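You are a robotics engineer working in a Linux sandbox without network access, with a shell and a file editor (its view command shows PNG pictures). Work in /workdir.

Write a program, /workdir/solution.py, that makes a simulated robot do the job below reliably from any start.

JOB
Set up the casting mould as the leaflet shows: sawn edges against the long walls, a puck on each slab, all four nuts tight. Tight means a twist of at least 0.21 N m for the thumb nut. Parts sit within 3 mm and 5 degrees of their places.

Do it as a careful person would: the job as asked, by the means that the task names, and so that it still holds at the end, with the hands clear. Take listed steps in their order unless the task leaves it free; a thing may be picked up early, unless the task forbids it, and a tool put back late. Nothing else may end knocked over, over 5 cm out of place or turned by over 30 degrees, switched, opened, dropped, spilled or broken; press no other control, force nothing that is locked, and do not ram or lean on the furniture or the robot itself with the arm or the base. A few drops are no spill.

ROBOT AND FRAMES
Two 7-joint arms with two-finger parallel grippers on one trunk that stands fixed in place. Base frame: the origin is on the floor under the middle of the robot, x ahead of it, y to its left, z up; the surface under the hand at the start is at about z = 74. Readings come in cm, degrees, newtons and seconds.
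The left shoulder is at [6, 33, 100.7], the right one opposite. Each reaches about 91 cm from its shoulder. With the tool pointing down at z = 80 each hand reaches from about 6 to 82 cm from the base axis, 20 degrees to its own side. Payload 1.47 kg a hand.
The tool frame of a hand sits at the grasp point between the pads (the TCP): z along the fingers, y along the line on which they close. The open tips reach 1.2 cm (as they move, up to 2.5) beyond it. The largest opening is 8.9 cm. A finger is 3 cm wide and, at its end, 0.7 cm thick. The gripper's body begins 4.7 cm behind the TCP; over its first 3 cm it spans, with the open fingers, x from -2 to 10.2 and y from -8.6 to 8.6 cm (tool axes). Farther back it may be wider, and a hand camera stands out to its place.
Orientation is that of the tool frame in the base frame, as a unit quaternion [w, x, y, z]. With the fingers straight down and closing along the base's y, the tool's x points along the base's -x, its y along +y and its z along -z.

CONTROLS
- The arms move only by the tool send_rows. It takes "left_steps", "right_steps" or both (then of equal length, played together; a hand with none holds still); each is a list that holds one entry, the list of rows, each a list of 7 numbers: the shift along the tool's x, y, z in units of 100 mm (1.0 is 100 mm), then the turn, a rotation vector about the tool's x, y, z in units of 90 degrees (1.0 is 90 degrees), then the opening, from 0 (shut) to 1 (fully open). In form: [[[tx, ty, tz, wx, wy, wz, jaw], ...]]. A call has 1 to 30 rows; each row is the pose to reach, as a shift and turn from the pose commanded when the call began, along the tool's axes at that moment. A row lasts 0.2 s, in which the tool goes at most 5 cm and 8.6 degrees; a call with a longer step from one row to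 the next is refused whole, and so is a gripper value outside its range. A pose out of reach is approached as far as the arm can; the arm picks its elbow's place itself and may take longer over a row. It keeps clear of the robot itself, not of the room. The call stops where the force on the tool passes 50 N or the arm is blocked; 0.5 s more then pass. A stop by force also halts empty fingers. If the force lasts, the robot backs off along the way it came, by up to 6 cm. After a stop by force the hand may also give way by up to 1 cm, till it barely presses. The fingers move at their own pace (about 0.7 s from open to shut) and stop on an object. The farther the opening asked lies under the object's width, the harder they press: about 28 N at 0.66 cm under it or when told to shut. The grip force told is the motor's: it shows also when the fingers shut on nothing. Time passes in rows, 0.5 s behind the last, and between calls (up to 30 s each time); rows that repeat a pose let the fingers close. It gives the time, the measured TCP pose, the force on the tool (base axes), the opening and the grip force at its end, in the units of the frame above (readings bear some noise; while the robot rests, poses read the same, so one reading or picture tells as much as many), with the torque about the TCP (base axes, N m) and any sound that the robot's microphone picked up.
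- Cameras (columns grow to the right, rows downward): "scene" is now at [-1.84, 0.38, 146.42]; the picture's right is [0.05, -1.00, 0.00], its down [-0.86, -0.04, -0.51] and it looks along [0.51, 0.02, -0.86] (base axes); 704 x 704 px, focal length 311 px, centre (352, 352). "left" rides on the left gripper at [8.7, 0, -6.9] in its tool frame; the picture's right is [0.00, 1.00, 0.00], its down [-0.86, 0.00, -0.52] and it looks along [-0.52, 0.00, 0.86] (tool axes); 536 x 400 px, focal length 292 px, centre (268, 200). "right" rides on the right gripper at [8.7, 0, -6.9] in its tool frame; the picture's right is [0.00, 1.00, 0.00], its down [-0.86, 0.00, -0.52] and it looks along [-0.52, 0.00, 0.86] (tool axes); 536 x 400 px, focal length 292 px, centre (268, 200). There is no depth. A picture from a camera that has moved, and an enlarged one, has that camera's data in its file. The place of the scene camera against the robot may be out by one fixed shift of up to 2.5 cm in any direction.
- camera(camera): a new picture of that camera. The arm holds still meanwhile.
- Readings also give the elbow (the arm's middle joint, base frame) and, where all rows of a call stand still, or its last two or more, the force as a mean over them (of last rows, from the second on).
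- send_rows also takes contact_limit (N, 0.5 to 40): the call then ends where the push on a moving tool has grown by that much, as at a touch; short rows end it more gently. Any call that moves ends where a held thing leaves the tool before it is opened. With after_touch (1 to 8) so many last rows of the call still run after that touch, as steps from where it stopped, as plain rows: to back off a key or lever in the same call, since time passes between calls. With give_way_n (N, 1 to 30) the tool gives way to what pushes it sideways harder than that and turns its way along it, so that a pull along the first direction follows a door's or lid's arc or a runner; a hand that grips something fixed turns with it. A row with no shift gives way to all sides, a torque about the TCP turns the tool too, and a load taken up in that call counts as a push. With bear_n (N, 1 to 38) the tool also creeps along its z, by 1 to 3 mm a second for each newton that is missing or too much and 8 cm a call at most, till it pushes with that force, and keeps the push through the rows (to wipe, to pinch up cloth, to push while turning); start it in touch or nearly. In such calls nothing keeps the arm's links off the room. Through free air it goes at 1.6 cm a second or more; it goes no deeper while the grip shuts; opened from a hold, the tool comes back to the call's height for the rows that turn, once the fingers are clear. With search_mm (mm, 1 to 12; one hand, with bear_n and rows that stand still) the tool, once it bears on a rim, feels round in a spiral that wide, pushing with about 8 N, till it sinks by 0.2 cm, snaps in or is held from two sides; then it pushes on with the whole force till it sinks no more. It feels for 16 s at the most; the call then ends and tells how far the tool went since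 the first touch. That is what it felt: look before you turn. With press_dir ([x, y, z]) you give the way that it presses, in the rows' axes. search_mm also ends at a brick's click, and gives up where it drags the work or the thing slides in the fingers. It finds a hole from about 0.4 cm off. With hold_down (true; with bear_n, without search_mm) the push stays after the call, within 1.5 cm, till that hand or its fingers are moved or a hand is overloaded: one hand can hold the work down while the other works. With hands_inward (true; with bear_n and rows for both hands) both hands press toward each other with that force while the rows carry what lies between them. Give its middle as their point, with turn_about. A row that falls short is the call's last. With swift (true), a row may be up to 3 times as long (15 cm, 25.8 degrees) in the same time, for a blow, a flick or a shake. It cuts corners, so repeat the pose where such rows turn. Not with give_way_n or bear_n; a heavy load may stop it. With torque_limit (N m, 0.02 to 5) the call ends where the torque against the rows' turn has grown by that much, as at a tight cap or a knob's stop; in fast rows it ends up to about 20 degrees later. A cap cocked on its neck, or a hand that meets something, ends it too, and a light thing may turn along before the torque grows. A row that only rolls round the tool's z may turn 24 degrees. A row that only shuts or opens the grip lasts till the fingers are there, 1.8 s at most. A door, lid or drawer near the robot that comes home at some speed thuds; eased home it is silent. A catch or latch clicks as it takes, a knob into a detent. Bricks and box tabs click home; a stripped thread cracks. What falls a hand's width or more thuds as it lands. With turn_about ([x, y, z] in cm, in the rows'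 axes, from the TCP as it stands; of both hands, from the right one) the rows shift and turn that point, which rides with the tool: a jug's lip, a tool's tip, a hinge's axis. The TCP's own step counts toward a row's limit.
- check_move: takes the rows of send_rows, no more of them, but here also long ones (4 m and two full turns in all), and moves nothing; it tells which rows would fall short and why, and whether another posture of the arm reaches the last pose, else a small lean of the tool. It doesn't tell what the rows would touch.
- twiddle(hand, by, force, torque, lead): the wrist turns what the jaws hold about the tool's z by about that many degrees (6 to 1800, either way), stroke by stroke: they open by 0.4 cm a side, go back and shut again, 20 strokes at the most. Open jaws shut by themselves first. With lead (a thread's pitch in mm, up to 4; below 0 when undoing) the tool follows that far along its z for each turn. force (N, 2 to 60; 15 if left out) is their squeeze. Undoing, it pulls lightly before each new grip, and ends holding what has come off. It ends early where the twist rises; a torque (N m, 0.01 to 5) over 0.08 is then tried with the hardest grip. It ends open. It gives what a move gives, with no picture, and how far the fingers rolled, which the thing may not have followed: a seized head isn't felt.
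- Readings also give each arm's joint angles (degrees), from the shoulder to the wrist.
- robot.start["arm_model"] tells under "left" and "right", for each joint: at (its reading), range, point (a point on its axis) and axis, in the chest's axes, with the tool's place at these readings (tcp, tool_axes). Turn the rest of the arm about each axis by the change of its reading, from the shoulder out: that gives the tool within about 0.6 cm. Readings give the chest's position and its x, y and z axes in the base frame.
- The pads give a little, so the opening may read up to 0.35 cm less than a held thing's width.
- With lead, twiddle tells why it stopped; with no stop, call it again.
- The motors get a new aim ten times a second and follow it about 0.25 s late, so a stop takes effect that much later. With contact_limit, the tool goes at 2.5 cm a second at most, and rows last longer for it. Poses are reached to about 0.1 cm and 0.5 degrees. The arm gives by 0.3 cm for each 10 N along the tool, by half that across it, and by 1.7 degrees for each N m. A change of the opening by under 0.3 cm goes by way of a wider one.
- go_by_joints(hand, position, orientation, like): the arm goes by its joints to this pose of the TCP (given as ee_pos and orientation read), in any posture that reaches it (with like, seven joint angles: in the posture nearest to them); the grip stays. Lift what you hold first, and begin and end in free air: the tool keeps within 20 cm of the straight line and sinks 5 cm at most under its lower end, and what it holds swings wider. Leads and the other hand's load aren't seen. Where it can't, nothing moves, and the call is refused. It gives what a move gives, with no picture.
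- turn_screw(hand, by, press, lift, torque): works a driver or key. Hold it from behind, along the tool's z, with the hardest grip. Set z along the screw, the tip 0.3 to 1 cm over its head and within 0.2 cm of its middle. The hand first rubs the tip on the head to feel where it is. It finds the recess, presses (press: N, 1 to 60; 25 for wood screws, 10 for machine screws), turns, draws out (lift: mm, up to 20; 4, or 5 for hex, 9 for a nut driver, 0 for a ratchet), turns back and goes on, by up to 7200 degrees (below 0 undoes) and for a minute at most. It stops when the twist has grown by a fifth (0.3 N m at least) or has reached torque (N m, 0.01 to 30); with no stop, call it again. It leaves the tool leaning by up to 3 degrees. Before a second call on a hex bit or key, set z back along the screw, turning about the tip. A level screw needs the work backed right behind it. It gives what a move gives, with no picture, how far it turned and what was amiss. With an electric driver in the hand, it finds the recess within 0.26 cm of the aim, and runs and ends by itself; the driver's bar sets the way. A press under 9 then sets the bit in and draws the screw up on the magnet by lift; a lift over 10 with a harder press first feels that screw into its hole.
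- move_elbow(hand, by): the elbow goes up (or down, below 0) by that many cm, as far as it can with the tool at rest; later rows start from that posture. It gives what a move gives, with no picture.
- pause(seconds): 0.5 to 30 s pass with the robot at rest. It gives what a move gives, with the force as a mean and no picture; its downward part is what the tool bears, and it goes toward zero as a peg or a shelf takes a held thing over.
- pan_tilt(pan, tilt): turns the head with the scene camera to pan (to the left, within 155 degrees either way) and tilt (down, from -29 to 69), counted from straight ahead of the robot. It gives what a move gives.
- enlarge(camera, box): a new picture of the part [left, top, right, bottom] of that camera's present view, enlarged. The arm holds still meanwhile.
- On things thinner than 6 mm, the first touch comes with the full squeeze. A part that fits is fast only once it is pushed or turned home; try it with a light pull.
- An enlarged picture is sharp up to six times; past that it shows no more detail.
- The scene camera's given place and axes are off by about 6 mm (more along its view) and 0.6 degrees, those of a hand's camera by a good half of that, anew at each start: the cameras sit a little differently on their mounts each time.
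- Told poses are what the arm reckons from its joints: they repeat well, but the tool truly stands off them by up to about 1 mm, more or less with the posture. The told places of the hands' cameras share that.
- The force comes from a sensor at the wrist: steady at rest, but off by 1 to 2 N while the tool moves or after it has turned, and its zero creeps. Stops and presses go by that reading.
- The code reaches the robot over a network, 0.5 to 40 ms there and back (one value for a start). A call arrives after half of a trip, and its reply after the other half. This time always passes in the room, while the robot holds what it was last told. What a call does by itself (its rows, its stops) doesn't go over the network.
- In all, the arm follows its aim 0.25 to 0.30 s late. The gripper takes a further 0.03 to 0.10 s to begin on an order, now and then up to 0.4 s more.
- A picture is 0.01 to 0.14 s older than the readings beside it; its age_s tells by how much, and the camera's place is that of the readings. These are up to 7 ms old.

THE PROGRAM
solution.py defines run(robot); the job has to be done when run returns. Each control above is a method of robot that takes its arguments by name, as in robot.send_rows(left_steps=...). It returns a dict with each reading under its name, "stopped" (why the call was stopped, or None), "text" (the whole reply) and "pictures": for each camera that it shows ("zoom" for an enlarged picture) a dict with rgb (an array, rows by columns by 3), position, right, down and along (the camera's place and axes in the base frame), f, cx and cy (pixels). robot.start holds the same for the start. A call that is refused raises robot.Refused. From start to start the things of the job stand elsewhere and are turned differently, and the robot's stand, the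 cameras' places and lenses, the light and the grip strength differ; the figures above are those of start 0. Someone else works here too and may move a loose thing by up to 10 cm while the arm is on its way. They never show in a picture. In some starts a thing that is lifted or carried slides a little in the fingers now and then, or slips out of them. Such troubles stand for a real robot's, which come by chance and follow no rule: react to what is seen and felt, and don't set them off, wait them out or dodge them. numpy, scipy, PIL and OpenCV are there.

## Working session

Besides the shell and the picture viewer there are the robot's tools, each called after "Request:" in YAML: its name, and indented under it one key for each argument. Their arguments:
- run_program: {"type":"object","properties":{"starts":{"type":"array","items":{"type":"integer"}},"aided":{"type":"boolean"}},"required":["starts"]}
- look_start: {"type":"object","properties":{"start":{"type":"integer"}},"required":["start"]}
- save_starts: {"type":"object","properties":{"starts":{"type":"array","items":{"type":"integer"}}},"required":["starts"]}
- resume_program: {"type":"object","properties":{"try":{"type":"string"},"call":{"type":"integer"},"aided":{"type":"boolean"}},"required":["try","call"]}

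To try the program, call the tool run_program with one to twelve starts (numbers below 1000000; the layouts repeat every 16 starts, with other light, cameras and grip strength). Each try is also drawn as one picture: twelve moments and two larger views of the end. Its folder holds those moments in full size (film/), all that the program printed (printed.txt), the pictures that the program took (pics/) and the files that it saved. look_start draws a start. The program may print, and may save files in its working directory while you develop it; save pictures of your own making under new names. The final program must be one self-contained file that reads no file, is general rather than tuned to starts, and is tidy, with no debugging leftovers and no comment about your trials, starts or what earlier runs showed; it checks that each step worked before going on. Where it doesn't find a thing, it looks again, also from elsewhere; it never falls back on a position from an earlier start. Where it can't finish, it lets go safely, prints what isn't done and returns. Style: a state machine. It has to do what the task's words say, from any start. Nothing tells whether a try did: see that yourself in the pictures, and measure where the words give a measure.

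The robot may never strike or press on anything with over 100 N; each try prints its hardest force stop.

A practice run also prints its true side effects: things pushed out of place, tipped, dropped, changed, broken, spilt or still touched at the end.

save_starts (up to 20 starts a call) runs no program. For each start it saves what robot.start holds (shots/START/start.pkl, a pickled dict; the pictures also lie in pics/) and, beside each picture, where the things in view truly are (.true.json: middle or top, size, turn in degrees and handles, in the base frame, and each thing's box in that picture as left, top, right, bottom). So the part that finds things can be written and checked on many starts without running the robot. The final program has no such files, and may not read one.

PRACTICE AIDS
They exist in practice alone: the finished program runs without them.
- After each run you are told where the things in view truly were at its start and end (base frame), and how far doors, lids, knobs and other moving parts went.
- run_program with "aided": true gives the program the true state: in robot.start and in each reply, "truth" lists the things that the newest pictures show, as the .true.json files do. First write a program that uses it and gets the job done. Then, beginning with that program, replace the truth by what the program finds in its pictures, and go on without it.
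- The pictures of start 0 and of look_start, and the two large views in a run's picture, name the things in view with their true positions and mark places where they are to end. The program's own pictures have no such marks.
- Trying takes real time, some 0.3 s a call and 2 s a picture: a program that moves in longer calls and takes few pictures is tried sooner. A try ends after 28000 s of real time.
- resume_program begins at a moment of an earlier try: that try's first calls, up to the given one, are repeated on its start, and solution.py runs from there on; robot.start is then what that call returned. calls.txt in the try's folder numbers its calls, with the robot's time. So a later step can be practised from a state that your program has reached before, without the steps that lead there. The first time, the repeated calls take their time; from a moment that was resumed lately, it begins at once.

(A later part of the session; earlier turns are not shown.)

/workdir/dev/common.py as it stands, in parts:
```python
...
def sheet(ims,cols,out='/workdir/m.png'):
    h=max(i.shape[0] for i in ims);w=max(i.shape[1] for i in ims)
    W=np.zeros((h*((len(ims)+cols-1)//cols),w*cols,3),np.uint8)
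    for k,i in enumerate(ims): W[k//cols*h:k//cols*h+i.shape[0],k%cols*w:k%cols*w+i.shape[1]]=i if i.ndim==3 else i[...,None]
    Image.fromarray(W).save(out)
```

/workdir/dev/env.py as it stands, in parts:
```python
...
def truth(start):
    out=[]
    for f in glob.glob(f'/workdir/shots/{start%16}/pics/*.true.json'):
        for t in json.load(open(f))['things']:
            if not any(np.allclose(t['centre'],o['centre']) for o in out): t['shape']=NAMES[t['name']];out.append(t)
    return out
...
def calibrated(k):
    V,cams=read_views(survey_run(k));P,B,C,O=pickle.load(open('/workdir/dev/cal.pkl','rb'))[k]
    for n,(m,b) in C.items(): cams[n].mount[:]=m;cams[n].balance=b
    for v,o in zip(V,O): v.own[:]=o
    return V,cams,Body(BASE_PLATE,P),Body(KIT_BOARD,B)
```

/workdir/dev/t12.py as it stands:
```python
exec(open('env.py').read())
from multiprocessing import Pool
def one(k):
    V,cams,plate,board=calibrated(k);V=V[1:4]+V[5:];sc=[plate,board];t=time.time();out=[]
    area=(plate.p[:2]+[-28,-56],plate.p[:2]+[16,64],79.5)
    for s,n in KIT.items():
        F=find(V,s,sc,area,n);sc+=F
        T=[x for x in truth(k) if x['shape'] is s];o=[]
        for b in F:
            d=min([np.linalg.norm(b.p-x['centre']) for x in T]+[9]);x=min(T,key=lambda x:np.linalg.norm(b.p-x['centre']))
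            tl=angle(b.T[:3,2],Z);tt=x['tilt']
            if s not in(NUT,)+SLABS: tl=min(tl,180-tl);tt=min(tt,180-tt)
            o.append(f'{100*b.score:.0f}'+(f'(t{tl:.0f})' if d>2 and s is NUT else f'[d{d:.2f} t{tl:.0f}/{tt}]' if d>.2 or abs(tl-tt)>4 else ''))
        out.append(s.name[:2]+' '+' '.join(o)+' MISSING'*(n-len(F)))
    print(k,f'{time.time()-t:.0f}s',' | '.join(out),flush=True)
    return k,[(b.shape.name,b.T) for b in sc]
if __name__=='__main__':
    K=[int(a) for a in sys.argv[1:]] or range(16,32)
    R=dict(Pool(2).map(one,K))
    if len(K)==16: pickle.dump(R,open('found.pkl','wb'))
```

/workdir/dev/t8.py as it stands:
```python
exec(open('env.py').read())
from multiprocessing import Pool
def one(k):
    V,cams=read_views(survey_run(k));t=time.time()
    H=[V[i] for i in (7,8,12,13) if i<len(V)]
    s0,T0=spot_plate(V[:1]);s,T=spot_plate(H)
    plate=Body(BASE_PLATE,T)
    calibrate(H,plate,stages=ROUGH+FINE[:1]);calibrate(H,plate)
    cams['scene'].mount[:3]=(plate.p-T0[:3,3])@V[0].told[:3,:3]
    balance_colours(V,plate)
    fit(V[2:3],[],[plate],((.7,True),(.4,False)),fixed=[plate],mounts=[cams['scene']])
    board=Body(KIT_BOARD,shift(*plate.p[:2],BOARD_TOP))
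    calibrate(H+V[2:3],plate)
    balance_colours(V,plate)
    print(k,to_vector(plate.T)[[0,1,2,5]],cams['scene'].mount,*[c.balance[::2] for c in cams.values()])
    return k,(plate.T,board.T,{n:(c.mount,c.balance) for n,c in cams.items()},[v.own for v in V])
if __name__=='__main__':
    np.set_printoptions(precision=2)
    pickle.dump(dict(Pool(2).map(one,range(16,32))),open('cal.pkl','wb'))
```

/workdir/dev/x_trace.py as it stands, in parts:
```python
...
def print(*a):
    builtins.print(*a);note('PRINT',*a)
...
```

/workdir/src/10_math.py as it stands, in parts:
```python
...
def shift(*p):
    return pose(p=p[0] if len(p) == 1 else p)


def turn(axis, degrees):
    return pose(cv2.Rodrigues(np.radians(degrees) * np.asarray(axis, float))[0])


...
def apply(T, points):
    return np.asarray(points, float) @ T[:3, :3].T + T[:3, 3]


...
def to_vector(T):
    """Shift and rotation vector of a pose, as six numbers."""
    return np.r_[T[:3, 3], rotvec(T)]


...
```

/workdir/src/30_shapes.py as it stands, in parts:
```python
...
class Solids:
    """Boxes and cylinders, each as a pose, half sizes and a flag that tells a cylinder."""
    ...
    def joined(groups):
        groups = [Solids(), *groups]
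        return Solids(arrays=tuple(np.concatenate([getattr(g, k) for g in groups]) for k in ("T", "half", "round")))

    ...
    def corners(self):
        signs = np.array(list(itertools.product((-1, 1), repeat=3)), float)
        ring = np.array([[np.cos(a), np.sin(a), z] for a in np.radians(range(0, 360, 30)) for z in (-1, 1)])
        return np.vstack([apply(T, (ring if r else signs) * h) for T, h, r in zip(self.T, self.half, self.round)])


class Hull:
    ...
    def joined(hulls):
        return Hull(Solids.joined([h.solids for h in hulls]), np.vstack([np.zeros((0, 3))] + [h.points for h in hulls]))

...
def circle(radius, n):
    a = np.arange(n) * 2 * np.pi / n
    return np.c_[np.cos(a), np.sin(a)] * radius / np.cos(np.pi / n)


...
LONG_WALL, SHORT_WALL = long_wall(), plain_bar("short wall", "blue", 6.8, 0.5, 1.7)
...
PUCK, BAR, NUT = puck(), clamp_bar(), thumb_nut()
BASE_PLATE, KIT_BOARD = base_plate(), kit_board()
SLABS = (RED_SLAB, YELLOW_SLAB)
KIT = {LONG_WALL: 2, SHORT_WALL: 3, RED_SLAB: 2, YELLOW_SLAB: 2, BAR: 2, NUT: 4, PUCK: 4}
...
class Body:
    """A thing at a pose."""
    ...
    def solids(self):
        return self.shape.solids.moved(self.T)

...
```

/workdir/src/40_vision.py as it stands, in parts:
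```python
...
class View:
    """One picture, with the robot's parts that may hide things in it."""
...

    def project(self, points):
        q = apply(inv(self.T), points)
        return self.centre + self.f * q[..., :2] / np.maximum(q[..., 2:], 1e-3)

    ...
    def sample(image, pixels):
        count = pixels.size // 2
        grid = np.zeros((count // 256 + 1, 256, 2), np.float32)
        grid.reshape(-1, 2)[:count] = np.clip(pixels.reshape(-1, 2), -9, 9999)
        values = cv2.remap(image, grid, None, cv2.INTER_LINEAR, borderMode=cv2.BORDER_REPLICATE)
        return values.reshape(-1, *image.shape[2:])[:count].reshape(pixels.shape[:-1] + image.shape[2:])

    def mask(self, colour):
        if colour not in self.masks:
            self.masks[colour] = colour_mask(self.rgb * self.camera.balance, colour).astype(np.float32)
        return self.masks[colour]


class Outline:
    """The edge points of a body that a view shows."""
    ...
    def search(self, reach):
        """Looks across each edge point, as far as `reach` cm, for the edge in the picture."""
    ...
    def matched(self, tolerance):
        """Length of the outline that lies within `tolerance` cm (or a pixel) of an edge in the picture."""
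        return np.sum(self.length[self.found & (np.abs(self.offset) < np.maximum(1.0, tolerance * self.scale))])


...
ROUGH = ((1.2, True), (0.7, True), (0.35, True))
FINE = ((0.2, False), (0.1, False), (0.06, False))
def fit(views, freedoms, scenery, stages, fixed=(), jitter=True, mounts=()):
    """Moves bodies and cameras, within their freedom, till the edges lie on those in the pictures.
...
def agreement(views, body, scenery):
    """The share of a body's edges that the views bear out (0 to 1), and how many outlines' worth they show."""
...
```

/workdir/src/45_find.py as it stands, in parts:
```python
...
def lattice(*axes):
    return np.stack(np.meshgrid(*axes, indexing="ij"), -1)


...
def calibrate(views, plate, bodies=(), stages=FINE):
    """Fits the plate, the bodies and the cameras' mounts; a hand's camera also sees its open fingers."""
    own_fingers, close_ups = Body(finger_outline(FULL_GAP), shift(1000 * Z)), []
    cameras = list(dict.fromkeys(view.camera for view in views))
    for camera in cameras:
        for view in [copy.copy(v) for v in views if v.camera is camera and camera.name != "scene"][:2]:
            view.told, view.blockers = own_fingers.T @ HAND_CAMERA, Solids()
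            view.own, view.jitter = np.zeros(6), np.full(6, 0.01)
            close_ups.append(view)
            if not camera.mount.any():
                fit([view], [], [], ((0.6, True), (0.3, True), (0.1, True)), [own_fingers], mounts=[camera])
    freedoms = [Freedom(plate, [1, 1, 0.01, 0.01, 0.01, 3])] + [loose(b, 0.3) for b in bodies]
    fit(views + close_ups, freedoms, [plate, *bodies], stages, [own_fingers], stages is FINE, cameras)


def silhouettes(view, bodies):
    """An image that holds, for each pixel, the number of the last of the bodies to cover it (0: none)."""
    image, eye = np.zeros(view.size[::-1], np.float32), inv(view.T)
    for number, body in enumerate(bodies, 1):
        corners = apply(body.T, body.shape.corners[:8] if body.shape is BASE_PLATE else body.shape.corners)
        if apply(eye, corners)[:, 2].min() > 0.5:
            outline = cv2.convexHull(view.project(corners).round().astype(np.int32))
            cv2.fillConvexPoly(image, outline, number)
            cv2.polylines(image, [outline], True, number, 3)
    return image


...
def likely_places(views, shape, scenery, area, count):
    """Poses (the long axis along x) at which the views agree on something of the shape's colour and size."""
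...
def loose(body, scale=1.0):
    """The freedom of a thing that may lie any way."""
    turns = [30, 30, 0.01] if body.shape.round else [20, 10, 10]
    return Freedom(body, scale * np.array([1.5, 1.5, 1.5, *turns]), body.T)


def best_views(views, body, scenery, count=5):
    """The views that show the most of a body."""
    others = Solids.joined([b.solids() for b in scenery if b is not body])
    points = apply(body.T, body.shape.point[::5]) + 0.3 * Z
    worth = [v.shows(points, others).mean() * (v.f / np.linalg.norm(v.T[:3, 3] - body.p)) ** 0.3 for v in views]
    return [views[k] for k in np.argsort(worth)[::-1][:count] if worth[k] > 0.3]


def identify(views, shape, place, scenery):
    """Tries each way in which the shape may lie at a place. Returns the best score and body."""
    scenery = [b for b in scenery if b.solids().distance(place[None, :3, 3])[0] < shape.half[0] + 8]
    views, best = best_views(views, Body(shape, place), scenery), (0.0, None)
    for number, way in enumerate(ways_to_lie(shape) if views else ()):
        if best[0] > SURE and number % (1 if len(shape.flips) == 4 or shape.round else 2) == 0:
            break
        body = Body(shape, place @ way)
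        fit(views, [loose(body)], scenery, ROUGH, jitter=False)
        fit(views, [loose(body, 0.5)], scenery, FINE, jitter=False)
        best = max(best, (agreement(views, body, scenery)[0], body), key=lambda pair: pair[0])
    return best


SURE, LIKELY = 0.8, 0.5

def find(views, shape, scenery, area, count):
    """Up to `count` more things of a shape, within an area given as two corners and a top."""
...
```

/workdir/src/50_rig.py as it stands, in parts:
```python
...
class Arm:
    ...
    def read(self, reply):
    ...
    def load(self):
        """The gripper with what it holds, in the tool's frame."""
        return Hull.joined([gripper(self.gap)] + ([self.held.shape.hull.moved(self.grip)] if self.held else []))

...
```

```bash
cd /workdir; python3 - <<'E'
s=open('src/40_vision.py').read()
s=s.replace('''    def project(self''','''    def twin(self):
        """The same picture, with a pose that can be fitted without changing this one."""
        twin = copy.copy(self)
        twin.own = self.own.copy()
        return twin

    def project(self''')
open('src/40_vision.py','w').write(s)
s=open('src/45_find.py').read()
s=s.replace("copy.copy(v)","v.twin()")
s=s.replace('''        fit(views, [loose(body)], scenery, ROUGH, jitter=False)
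        fit(views, [loose(body, 0.5)], scenery, FINE, jitter=False)
        best = max(best, (agreement(views, body, scenery)[0], body), key=lambda pair: pair[0])
''','''        twins = [view.twin() for view in views]
        fit(views, [loose(body)], scenery, ROUGH + FINE[:1], jitter=False)
        fit(twins, [loose(body, 0.3)], scenery, FINE[:2])
        best = max(best, (agreement(twins, body, scenery)[0], body), key=lambda pair: pair[0])
''')
s=s.replace('''def silhouettes(''','''def align_head(view, seen_at, plate, board):
    """Shifts the head's camera so that the plate, which it saw at `seen_at`, comes to where the hands saw it."""
    head, tries = view.camera, []
    for slip in np.arange(-2.0, 2.1, 0.67):
        head.mount[:] = np.r_[(plate.p - seen_at + slip * X) @ view.told[:3, :3], 0, 0, 0]
        outlines = fit([view], [], [plate], ((0.5, False), (0.3, False)) + FINE, [plate, board], False, [head])
        tries.append((sum(o.matched(0.06) for o in outlines), head.mount.copy()))
    head.mount[:] = max(tries, key=lambda pair: pair[0])[1]


def silhouettes(''')
s=s.replace("SURE, LIKELY = 0.8, 0.5","SURE, LIKELY = 0.85, 0.55")
open('src/45_find.py','w').write(s)
s=open('dev/t8.py').read()
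s=s.replace("    cams['scene'].mount[:3]=(plate.p-T0[:3,3])@V[0].told[:3,:3]\n","").replace("    fit(V[2:3],[],[plate],((.7,True),(.4,False)),fixed=[plate],mounts=[cams['scene']])\n","").replace("calibrate(H+V[2:3],plate)","align_head(V[2],T0[:3,3],plate,board)")
open('dev/t8.py','w').write(s)
s=open('dev/t12.py').read()
s=s.replace('''    for s,n in KIT.items():
        F=find(V,s,sc,area,n);sc+=F
''','''    for rnd in range(2):
        for s,n in KIT.items():
            m=n-sum(b.shape is s for b in sc)
            if m and (rnd or s in (LONG_WALL,BAR)+SLABS): sc+=find(V,s,sc,area,m)
        if not rnd:
            calibrate(V,plate,sc[2:],((.5,False),(.3,False)));calibrate(V,plate,sc[2:])
            sc=sc[:2]+[b for b in sc[2:] if b.score>.75]
    for s,n in KIT.items():
        F=[b for b in sc if b.shape is s]
''')
open('dev/t12.py','w').write(s)
E
cd dev; export OMP_NUM_THREADS=1 OPENBLAS_NUM_THREADS=1 PYTHONUNBUFFERED=1; python3 t8.py >/dev/null;python3 t12.py | sort
```

```text
16 31s lo 94 93 | sh 96 87 82[d0.14 t83/90] | re 89 77 | ye 80 76 | cl 91 80 | th 95 89(t1) 86(t90) 83(t1) | pu 92 91 81 79
17 24s lo 91 89 | sh 87[d0.31 t0/0] 85 84 | re 89 84 | ye 87 85 | cl 97 83 | th 94(t1) 86 77(t0) 73(t52) | pu 97 93 88 86
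18 31s lo 98 92 | sh 87 87[d0.22 t1/0] 86 | re 91 85 | ye 90 85 | cl 96 92 | th 97(t0) 96(t1) 83 79(t68) | pu 89 82 81 MISSING
19 19s lo 98 94 | sh 90 83 MISSING | re 89 86 | ye 90 88 | cl 99 99 | th 95(t1) 94(t1) 94 78(t91) | pu 90 90 85 83
20 22s lo 98 89 | sh 91[d0.17 t6/0] 78[d0.31 t12/13] 73[d0.34 t2/0] | re 97 92 | ye 92 88 | cl 97 89 | th 98 95(t1) 95(t1) 80(t51) | pu 97 95 90 88
21 16s lo 97 96 | sh 96 85[d0.26 t1/0] 81 | re 89 88 | ye 89 82 | cl 96 90 | th 98(t0) 97(t1) 88(t90) 81 | pu 95 91 88 82
22 23s lo 92 91 | sh 85 84[d0.23 t11/9] 82[d0.21 t89/90] | re 88 85 | ye 83 83 | cl 97 91 | th 96(t1) 94(t1) 94(t1) 80[d0.48 t31/50] | pu 86 81 75 72
23 18s lo 91 90 | sh 89[d0.28 t0/0] 88[d0.24 t78/82] 74[d0.24 t89/90] | re 88 85 | ye 82 75 | cl 94 91 | th 95(t1) 94(t1) 93 91(t0) | pu 85 84 74 70[d0.16 t79/90]
24 17s lo 87 81 | sh 89[d0.30 t1/0] 87[d0.35 t1/0] 71 | re 90 86 | ye 87 81 | cl 98 94 | th 97 95(t1) 92(t1) 86(t1) | pu 94 89 76 75
25 28s lo 99 93 | sh 85[d0.19 t6/0] 76 70 | re 82 87 | ye 75 88 | cl 88 87 | th 97(t0) 96(t1) 94(t0) 72(t47) | pu 85 84 74 73
26 11s lo 98 96 | sh 90[d0.33 t0/0] 81[d0.34 t9/10] 80[d0.25 t9/8] | re 89 86 | ye 88 82 | cl 97 92 | th 96(t0) 95 93(t1) 92(t1) | pu 96 92 91 85
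27 17s lo 98 94 | sh 93[d0.20 t4/0] 81 66[d0.19 t83/90] | re 89 78 | ye 88 87 | cl 96 92 | th 96(t0) 95 94(t0) 87(t0) | pu 92 85 83 MISSING
28 18s lo 97 90 | sh 88[d0.20 t2/0] 83 76[d0.30 t9/10] | re 88 87 | ye 85 77 | cl 95 93 | th 96 96(t1) 95(t0) 85(t1) | pu 93 92 88 81
29 13s lo 90 88[d0.21 t0/0] | sh 98[d0.40 t8/9] 93[d0.22 t3/0] 92 | re 82 79 | ye 89 85 | cl 96 96 | th 97(t0) 96(t0) 85 78(t60) | pu 89[d1.96 t90/90] 79 MISSING MISSING
30 15s lo 96 85 | sh 76[d0.82 t82/82] MISSING MISSING | re 77 76 | ye 90 81 | cl 95 90 | th 95(t0) 93(t0) 92 79(t15) | pu 89[d0.22 t3/0] 84[d0.20 t2/0] 82 MISSING
31 16s lo 99 99 | sh 91 89[d0.32 t0/0] 86 | re 90 85 | ye 84 80 | cl 95 93 | th 95(t0) 95(t1) 93(t1) 75 | pu 91 90 87 80
```

```bash
cd /workdir/dev; cat >> env.py <<'E'
BYNAME={s.name:s for s in list(KIT)+[BASE_PLATE,KIT_BOARD]}
def crops(V,b,sc,n=5,size=300,mask=False):
    ims=[];others=Solids.joined([c.solids() for c in sc if c is not b])
    for v in best_views(V,b,sc,n):
        o=Outline(v,b,others).search(.1);px=v.project(apply(b.T,b.shape.corners));c=(px.min(0)+px.max(0))/2;w=np.ptp(px,axis=0).max()*.6+8;s=size/2/w
        M=np.array([[s,0,size/2-s*c[0]],[0,s,size/2-s*c[1]]]);im=cv2.warpAffine(v.raw,M,(size,size),flags=cv2.INTER_CUBIC)
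        if mask: im=cv2.warpAffine((255*np.dstack([v.mask(b.shape.colour)]*3)).astype(np.uint8),M,(size,size))
        for p,f in zip(o.pixels,o.found): cv2.circle(im,tuple(((p*s+M[:,2])*8).astype(int)),7,(0,255,0) if f else (255,0,255),-1,cv2.LINE_AA,3)
        ims.append(im)
    return ims+[np.zeros((size,size,3),np.uint8)]*(n-len(ims))
E
cat > t15.py <<'E'
exec(open('env.py').read())
F=pickle.load(open('found.pkl','rb'));ims=[]
for k,s,T in ((18,PUCK,shift(47.8,-2.4,75.3)@turn(Y,-45)),(27,PUCK,None),(22,NUT,(52,30,75)),(24,SHORT_WALL,(78,-29,77)),(19,SHORT_WALL,None)):
    V,cams,plate,board=calibrated(k);V=V[1:4]+V[5:];sc=[Body(BYNAME[n],T) for n,T in F[k]]
    if T is None:
        t=max([t for t in truth(k) if t['shape'] is s],key=lambda t:min(np.linalg.norm(b.p-t['centre']) for b in sc));T=shift(t['centre'])@turn(Z,t['yaw']+90);print(t)
    b=Body(s,T) if np.ndim(T)==2 else min(sc,key=lambda b:np.linalg.norm(b.p-T))
    if np.ndim(T)==2:
        rest=[c for c in sc if c.shape is not s]
        for p in likely_places(V,s,rest,(plate.p[:2]+[-28,-56],plate.p[:2]+[16,64],79.5),7): print(k,to_vector(p),identify(V,s,p,rest)[0])
    ims+=crops(V,b,sc,4)+crops(V,b,sc,2,mask=True)
sheet(ims,6)
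E
python3 t15.py
```

```text
18 [50.566 -6.586 77.014  0.     0.     0.   ] 0.8826553568079845
18 [57.766  1.014 76.825  0.     0.     0.   ] 0.8825448410915535
18 [47.766 -2.586 75.419  0.     0.     0.   ] 0.8039321567243978
18 [ 46.166 -30.586  78.4     0.      0.      0.   ] 0.37792920125735496
18 [ 46.166 -28.986  78.392   0.      0.      0.   ] 0.26533173057987036
18 [ 46.166 -26.986  78.391   0.      0.      0.   ] 0.25376113088251717
18 [ 46.166 -16.186  78.41    0.      0.      0.   ] 0.15212105882093552
{'name': 'hold-down puck', 'centre': [49.6, 1.8, 76.2], 'size': [2.4, 2.4, 1.6], 'yaw': -95.0, 'tilt': 0, 'foot_top_z': [75.4, 77.0], 'box': [347, 350, 356, 361], 'shape': <__main__.Shape object at 0x7fb69ddef490>}
27 [49.755 -4.741 76.655  0.     0.     0.   ] 0.869648855325048
27 [52.555  9.659 76.837  0.     0.     0.   ] 0.8747882403454905
27 [ 54.155 -12.341  76.78    0.      0.      0.   ] 0.8252156474224983
27 [46.155 29.259 77.928  0.     0.     0.   ] 0.2948868838115354
27 [ 46.155 -21.141  77.947   0.      0.      0.   ] 0.2058714271975643
27 [43.755  9.659 75.286  0.     0.     0.   ] 0.21514340661308617
27 [ 55.355 -27.141  77.939   0.      0.      0.   ] 0.1967051154425252
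{'name': 'short mould wall', 'centre': [78.5, -28.8, 77.1], 'size': [1.0, 13.6, 3.4], 'yaw': -90.0, 'tilt': 0, 'foot_top_z': [75.4, 78.8], 'shape': <__main__.Shape object at 0x7fb69d791090>}
19 [ 76.006 -40.991  76.675   5.308  -0.992 158.744] 0.8093509144362379
19 [ 58.806 -36.191  77.373   0.     -1.387   0.   ] 0.9127588577677319
19 [ 78.406 -28.991  77.705   0.      0.516   0.   ] 0.8674587942476792
19 [ 68.806 -38.191  77.063   3.222  -0.602 158.794] 0.3874862821727443
19 [ 82.806 -43.791  76.354   2.351  -0.439 158.808] 0.4577183380982772
19 [ 51.606 -35.791  77.304  -2.169   0.067 176.458] 0.4884240901108643
19 [ 85.606 -28.991  77.654   0.864  -0.027 176.469] 0.42868135124410167
```

View /workdir/m.png

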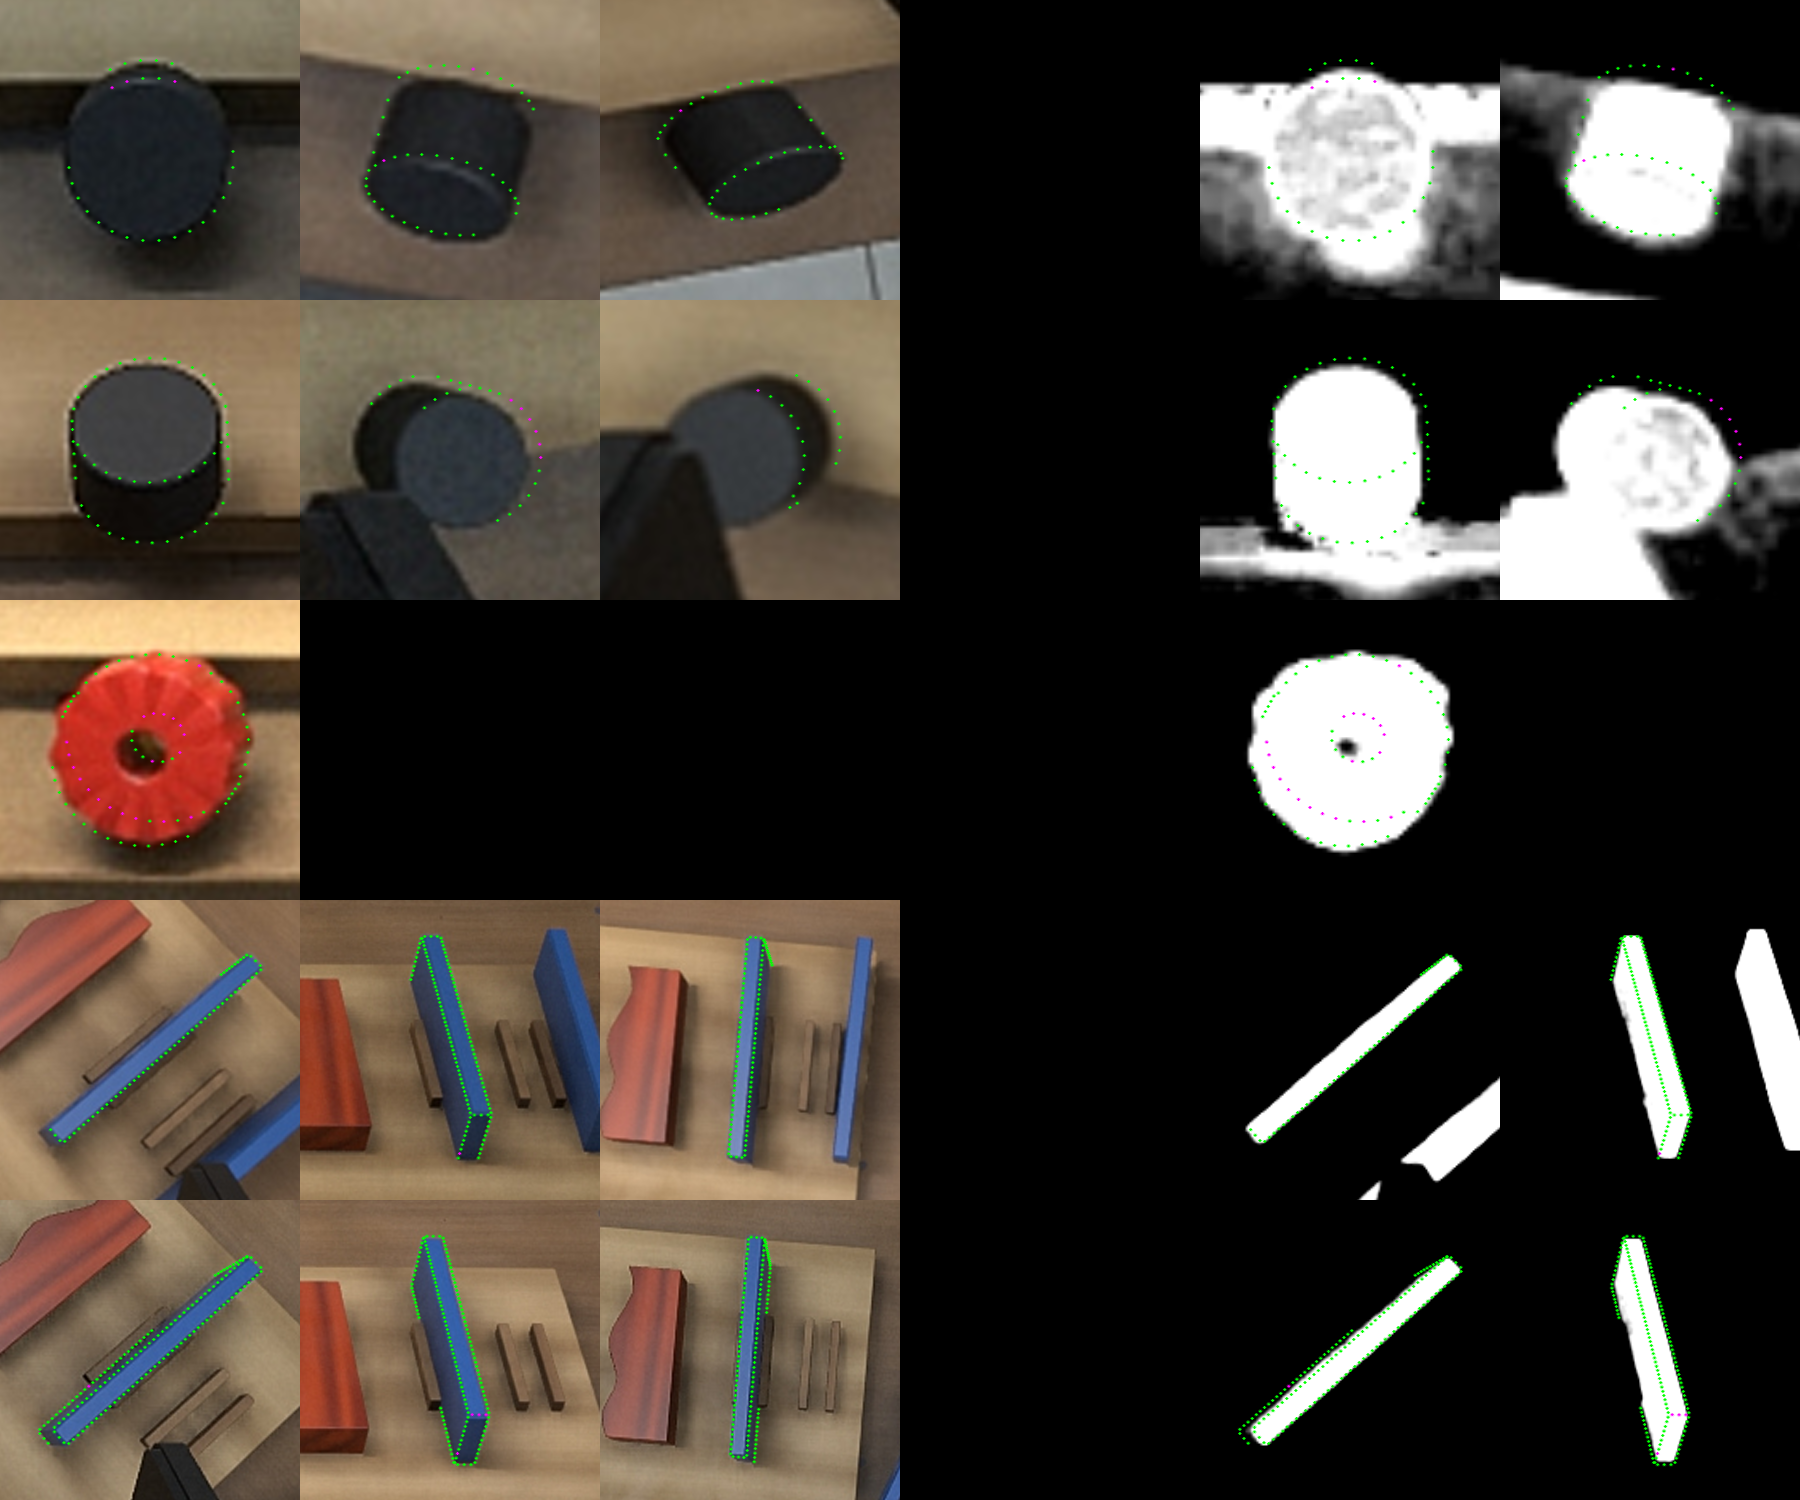

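```bash
cd /workdir/dev; cat > t16.py <<'E'
exec(open('env.py').read())
from scipy.optimize import least_squares
ims=[]
for k in range(16,32):
    V,cams,plate,board=calibrated(k);v=V[4]
    m=(v.mask('white')>.5).astype(np.uint8);m[silhouettes(v,[plate])>0]=0
    cv2.fillConvexPoly(m,cv2.convexHull(v.project(apply(board.T,KIT_BOARD.corners[:8])).astype(np.int32)),0)
    n,l,st,_=cv2.connectedComponentsWithStats(cv2.morphologyEx(cv2.morphologyEx(m,cv2.MORPH_CLOSE,np.ones((3,3))),cv2.MORPH_OPEN,np.ones((5,5))));m=l==1+st[1:,4].argmax()
    y,x=np.nonzero(m);C=np.array([[x[i],y[i]] for i in ((x+y).argmin(),(x-y).argmax(),(x+y).argmax(),(x-y).argmin())])
    mk=lambda q:shift(q[0],q[1],74.1)@turn(Z,q[2])@turn(Y,q[3])
    r=least_squares(lambda q:(v.project(apply(mk(q),[[0,q[4],q[5]],[0,-q[4],q[5]],[0,-q[4],0],[0,q[4],0]]))-C).ravel(),[plate.p[0]+13,plate.p[1],0,20,20,28])
    print(k,(r.x-[*plate.p[:2],0,0,0,0]).round(1),r.cost.round(1))
    g=lattice(np.arange(12,0,-.05),np.arange(0,-20,-.05));ims.append(View.sample(v.raw,v.project(apply(mk(r.x),np.dstack([0*g[...,0],g[...,1],g[...,0]])))))
sheet([cv2.resize(i,None,fx=.6,fy=.6,interpolation=cv2.INTER_AREA) for i in ims],4)
E
python3 t16.py
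```

```text
16 [15.7  0.3 -3.3 29.9 21.1 30.1] 0.0
17 [14.6 -1.   1.7 29.8 21.1 29.9] 3.1
18 [16.4  0.6 -2.  29.9 21.1 30.1] 0.0
19 [19.8 -0.7  1.7 30.2 21.1 30.1] 0.1
20 [16.1 -1.7  3.2 30.4 21.1 30.1] 0.2
21 [ 18.2   0.1 -12.3  30.7  21.1  30.2] 0.4
22 [19.6  1.7  6.7 30.  21.1 30.1] 0.2
23 [18.5 -1.5  5.7 29.6 21.1 30.1] 0.1
24 [19.1 -2.4  6.9 29.6 21.1 30.1] 0.0
25 [16.5 -2.7  3.  28.2 21.3 30.3] 0.1
26 [17.2  1.   9.6 30.1 21.2 30.1] 0.0
27 [17.1  2.5  4.5 29.6 21.1 30.1] 0.2
28 [18.5  0.6 -8.2 29.7 21.1 30.1] 0.1
29 [15.8  3.  -0.6 31.1 21.3 29.8] 21.5
30 [18.7 -0.5  8.4 30.1 21.2 30.1] 0.0
31 [19.5 -2.2  8.7 30.  21.1 30.1] 0.1
```

View /workdir/m.png

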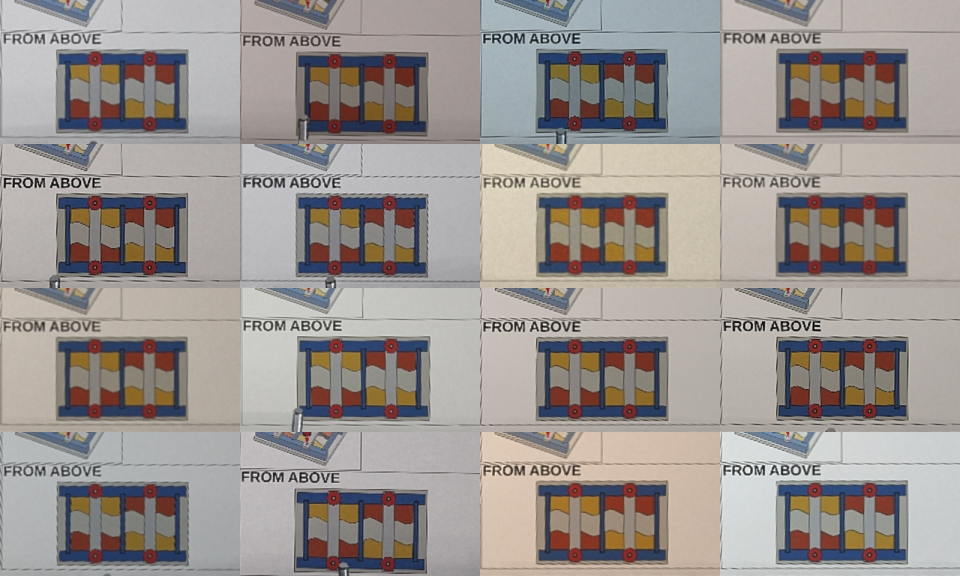

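```bash
cd /workdir && ls -la . src dev runs | head -120 && wc -l src/*.py dev/*.py
```

```text
.:
total 6216
drwxr-xr-x  8 agent agent    4096 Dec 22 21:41 .
drwxr-xr-x 22 root  root     4096 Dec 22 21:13 ..
-rw-r--r--  1 agent agent 3729029 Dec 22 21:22 all.png
drwxr-xr-x  2 agent agent    4096 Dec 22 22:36 dev
-rw-r--r--  1 agent agent  664590 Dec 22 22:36 m.png
-rw-r--r--  1 agent agent 1880981 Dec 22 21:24 m2.png
drwxr-xr-x  2 agent agent    4096 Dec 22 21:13 pics
drwxr-xr-x 29 agent agent    4096 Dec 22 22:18 runs
drwxr-xr-x 18 agent agent    4096 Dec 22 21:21 shots
-rw-r--r--  1 agent agent   47188 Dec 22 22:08 solution.py
drwxr-xr-x  2 agent agent    4096 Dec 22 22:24 src
drwxr-xr-x  3 agent agent    4096 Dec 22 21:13 start0

dev:
total 208
drwxr-xr-x 2 agent agent  4096 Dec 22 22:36 .
drwxr-xr-x 8 agent agent  4096 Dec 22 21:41 ..
-rw-r--r-- 1 agent agent   608 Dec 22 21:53 b.txt
-rw-r--r-- 1 agent agent   293 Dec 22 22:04 build.py
-rw-r--r-- 1 agent agent 31350 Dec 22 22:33 cal.pkl
-rw-r--r-- 1 agent agent   541 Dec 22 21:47 col.py
-rw-r--r-- 1 agent agent  1973 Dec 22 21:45 common.py
-rw-r--r-- 1 agent agent  3114 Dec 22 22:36 env.py
-rw-r--r-- 1 agent agent 56928 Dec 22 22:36 found.pkl
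-rw-r--r-- 1 agent agent   425 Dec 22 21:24 mont.py
-rw-r--r-- 1 agent agent  2121 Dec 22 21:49 shapefit.py
-rw-r--r-- 1 agent agent   795 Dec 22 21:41 t1.py
-rw-r--r-- 1 agent agent  1347 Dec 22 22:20 t10.py
-rw-r--r-- 1 agent agent  1279 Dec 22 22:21 t10b.py
-rw-r--r-- 1 agent agent  1984 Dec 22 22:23 t11.py
-rw-r--r-- 1 agent agent  1450 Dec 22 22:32 t12.py
-rw-r--r-- 1 agent agent   548 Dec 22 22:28 t13.py
-rw-r--r-- 1 agent agent   792 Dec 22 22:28 t14.py
-rw-r--r-- 1 agent agent   849 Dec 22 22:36 t15.py
-rw-r--r-- 1 agent agent  1146 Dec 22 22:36 t16.py
-rw-r--r-- 1 agent agent  1323 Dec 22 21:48 t2.py
-rw-r--r-- 1 agent agent  1154 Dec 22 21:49 t3.py
-rw-r--r-- 1 agent agent   886 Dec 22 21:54 t4.py
-rw-r--r-- 1 agent agent   628 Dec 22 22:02 t5.py
-rw-r--r-- 1 agent agent   642 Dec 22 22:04 t6.py
-rw-r--r-- 1 agent agent   203 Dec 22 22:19 t7.py
-rw-r--r-- 1 agent agent   803 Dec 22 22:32 t8.py
-rw-r--r-- 1 agent agent   714 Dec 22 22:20 t9.py
-rw-r--r-- 1 agent agent  1383 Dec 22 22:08 x_collect.py
-rw-r--r-- 1 agent agent  1736 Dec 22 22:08 x_trace.py
-rw-r--r-- 1 agent agent  2058 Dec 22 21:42 xarm.py
-rw-r--r-- 1 agent agent  2085 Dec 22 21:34 xlib.py

runs:
total 116
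drwxr-xr-x 29 agent agent 4096 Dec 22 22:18 .
drwxr-xr-x  8 agent agent 4096 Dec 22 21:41 ..
drwxr-xr-x  4 agent agent 4096 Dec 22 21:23 002_start0
drwxr-xr-x  4 agent agent 4096 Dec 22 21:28 003_start1
drwxr-xr-x  4 agent agent 4096 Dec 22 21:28 003_start2
drwxr-xr-x  4 agent agent 4096 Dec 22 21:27 003_start3
drwxr-xr-x  4 agent agent 4096 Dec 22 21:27 003_start4
drwxr-xr-x  4 agent agent 4096 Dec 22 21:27 003_start5
drwxr-xr-x  4 agent agent 4096 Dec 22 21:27 003_start6
drwxr-xr-x  4 agent agent 4096 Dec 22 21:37 004_start0
drwxr-xr-x  4 agent agent 4096 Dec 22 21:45 005_start0
drwxr-xr-x  4 agent agent 4096 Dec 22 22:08 006_start17
drwxr-xr-x  4 agent agent 4096 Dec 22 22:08 006_start20
drwxr-xr-x  4 agent agent 4096 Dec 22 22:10 007_start17
drwxr-xr-x  4 agent agent 4096 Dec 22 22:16 008_start16
drwxr-xr-x  4 agent agent 4096 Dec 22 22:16 008_start18
drwxr-xr-x  4 agent agent 4096 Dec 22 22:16 008_start19
drwxr-xr-x  4 agent agent 4096 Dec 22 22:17 008_start20
drwxr-xr-x  4 agent agent 4096 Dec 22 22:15 008_start21
drwxr-xr-x  4 agent agent 4096 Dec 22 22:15 008_start22
drwxr-xr-x  4 agent agent 4096 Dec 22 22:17 008_start23
drwxr-xr-x  4 agent agent 4096 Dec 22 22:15 008_start24
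drwxr-xr-x  4 agent agent 4096 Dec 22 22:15 008_start25
drwxr-xr-x  4 agent agent 4096 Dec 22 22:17 008_start26
drwxr-xr-x  4 agent agent 4096 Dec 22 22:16 008_start27
drwxr-xr-x  4 agent agent 4096 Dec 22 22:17 008_start28
drwxr-xr-x  4 agent agent 4096 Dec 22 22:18 009_start29
drwxr-xr-x  4 agent agent 4096 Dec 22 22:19 009_start30
drwxr-xr-x  4 agent agent 4096 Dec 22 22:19 009_start31

src:
total 80
drwxr-xr-x 2 agent agent  4096 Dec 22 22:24 .
drwxr-xr-x 8 agent agent  4096 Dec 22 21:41 ..
-rw-r--r-- 1 agent agent  2126 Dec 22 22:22 10_math.py
-rw-r--r-- 1 agent agent  4914 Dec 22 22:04 20_kin.py
-rw-r--r-- 1 agent agent 16624 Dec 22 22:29 30_shapes.py
-rw-r--r-- 1 agent agent 14297 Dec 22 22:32 40_vision.py
-rw-r--r-- 1 agent agent 10384 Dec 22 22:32 45_find.py
-rw-r--r-- 1 agent agent  8346 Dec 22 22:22 50_rig.py
   89 src/10_math.py
  103 src/20_kin.py
  362 src/30_shapes.py
  280 src/40_vision.py
  196 src/45_find.py
  177 src/50_rig.py
    6 dev/build.py
    9 dev/col.py
   39 dev/common.py
   47 dev/env.py
    9 dev/mont.py
   34 dev/shapefit.py
   14 dev/t1.py
   26 dev/t10.py
   25 dev/t10b.py
   28 dev/t11.py
   27 dev/t12.py
    8 dev/t13.py
   15 dev/t14.py
   12 dev/t15.py
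   14 dev/t16.py
   23 dev/t2.py
   15 dev/t3.py
   13 dev/t4.py
    9 dev/t5.py
   11 dev/t6.py
    3 dev/t7.py
   17 dev/t8.py
   14 dev/t9.py
   26 dev/x_collect.py
   28 dev/x_trace.py
   30 dev/xarm.py
   34 dev/xlib.py
 1743 total
```

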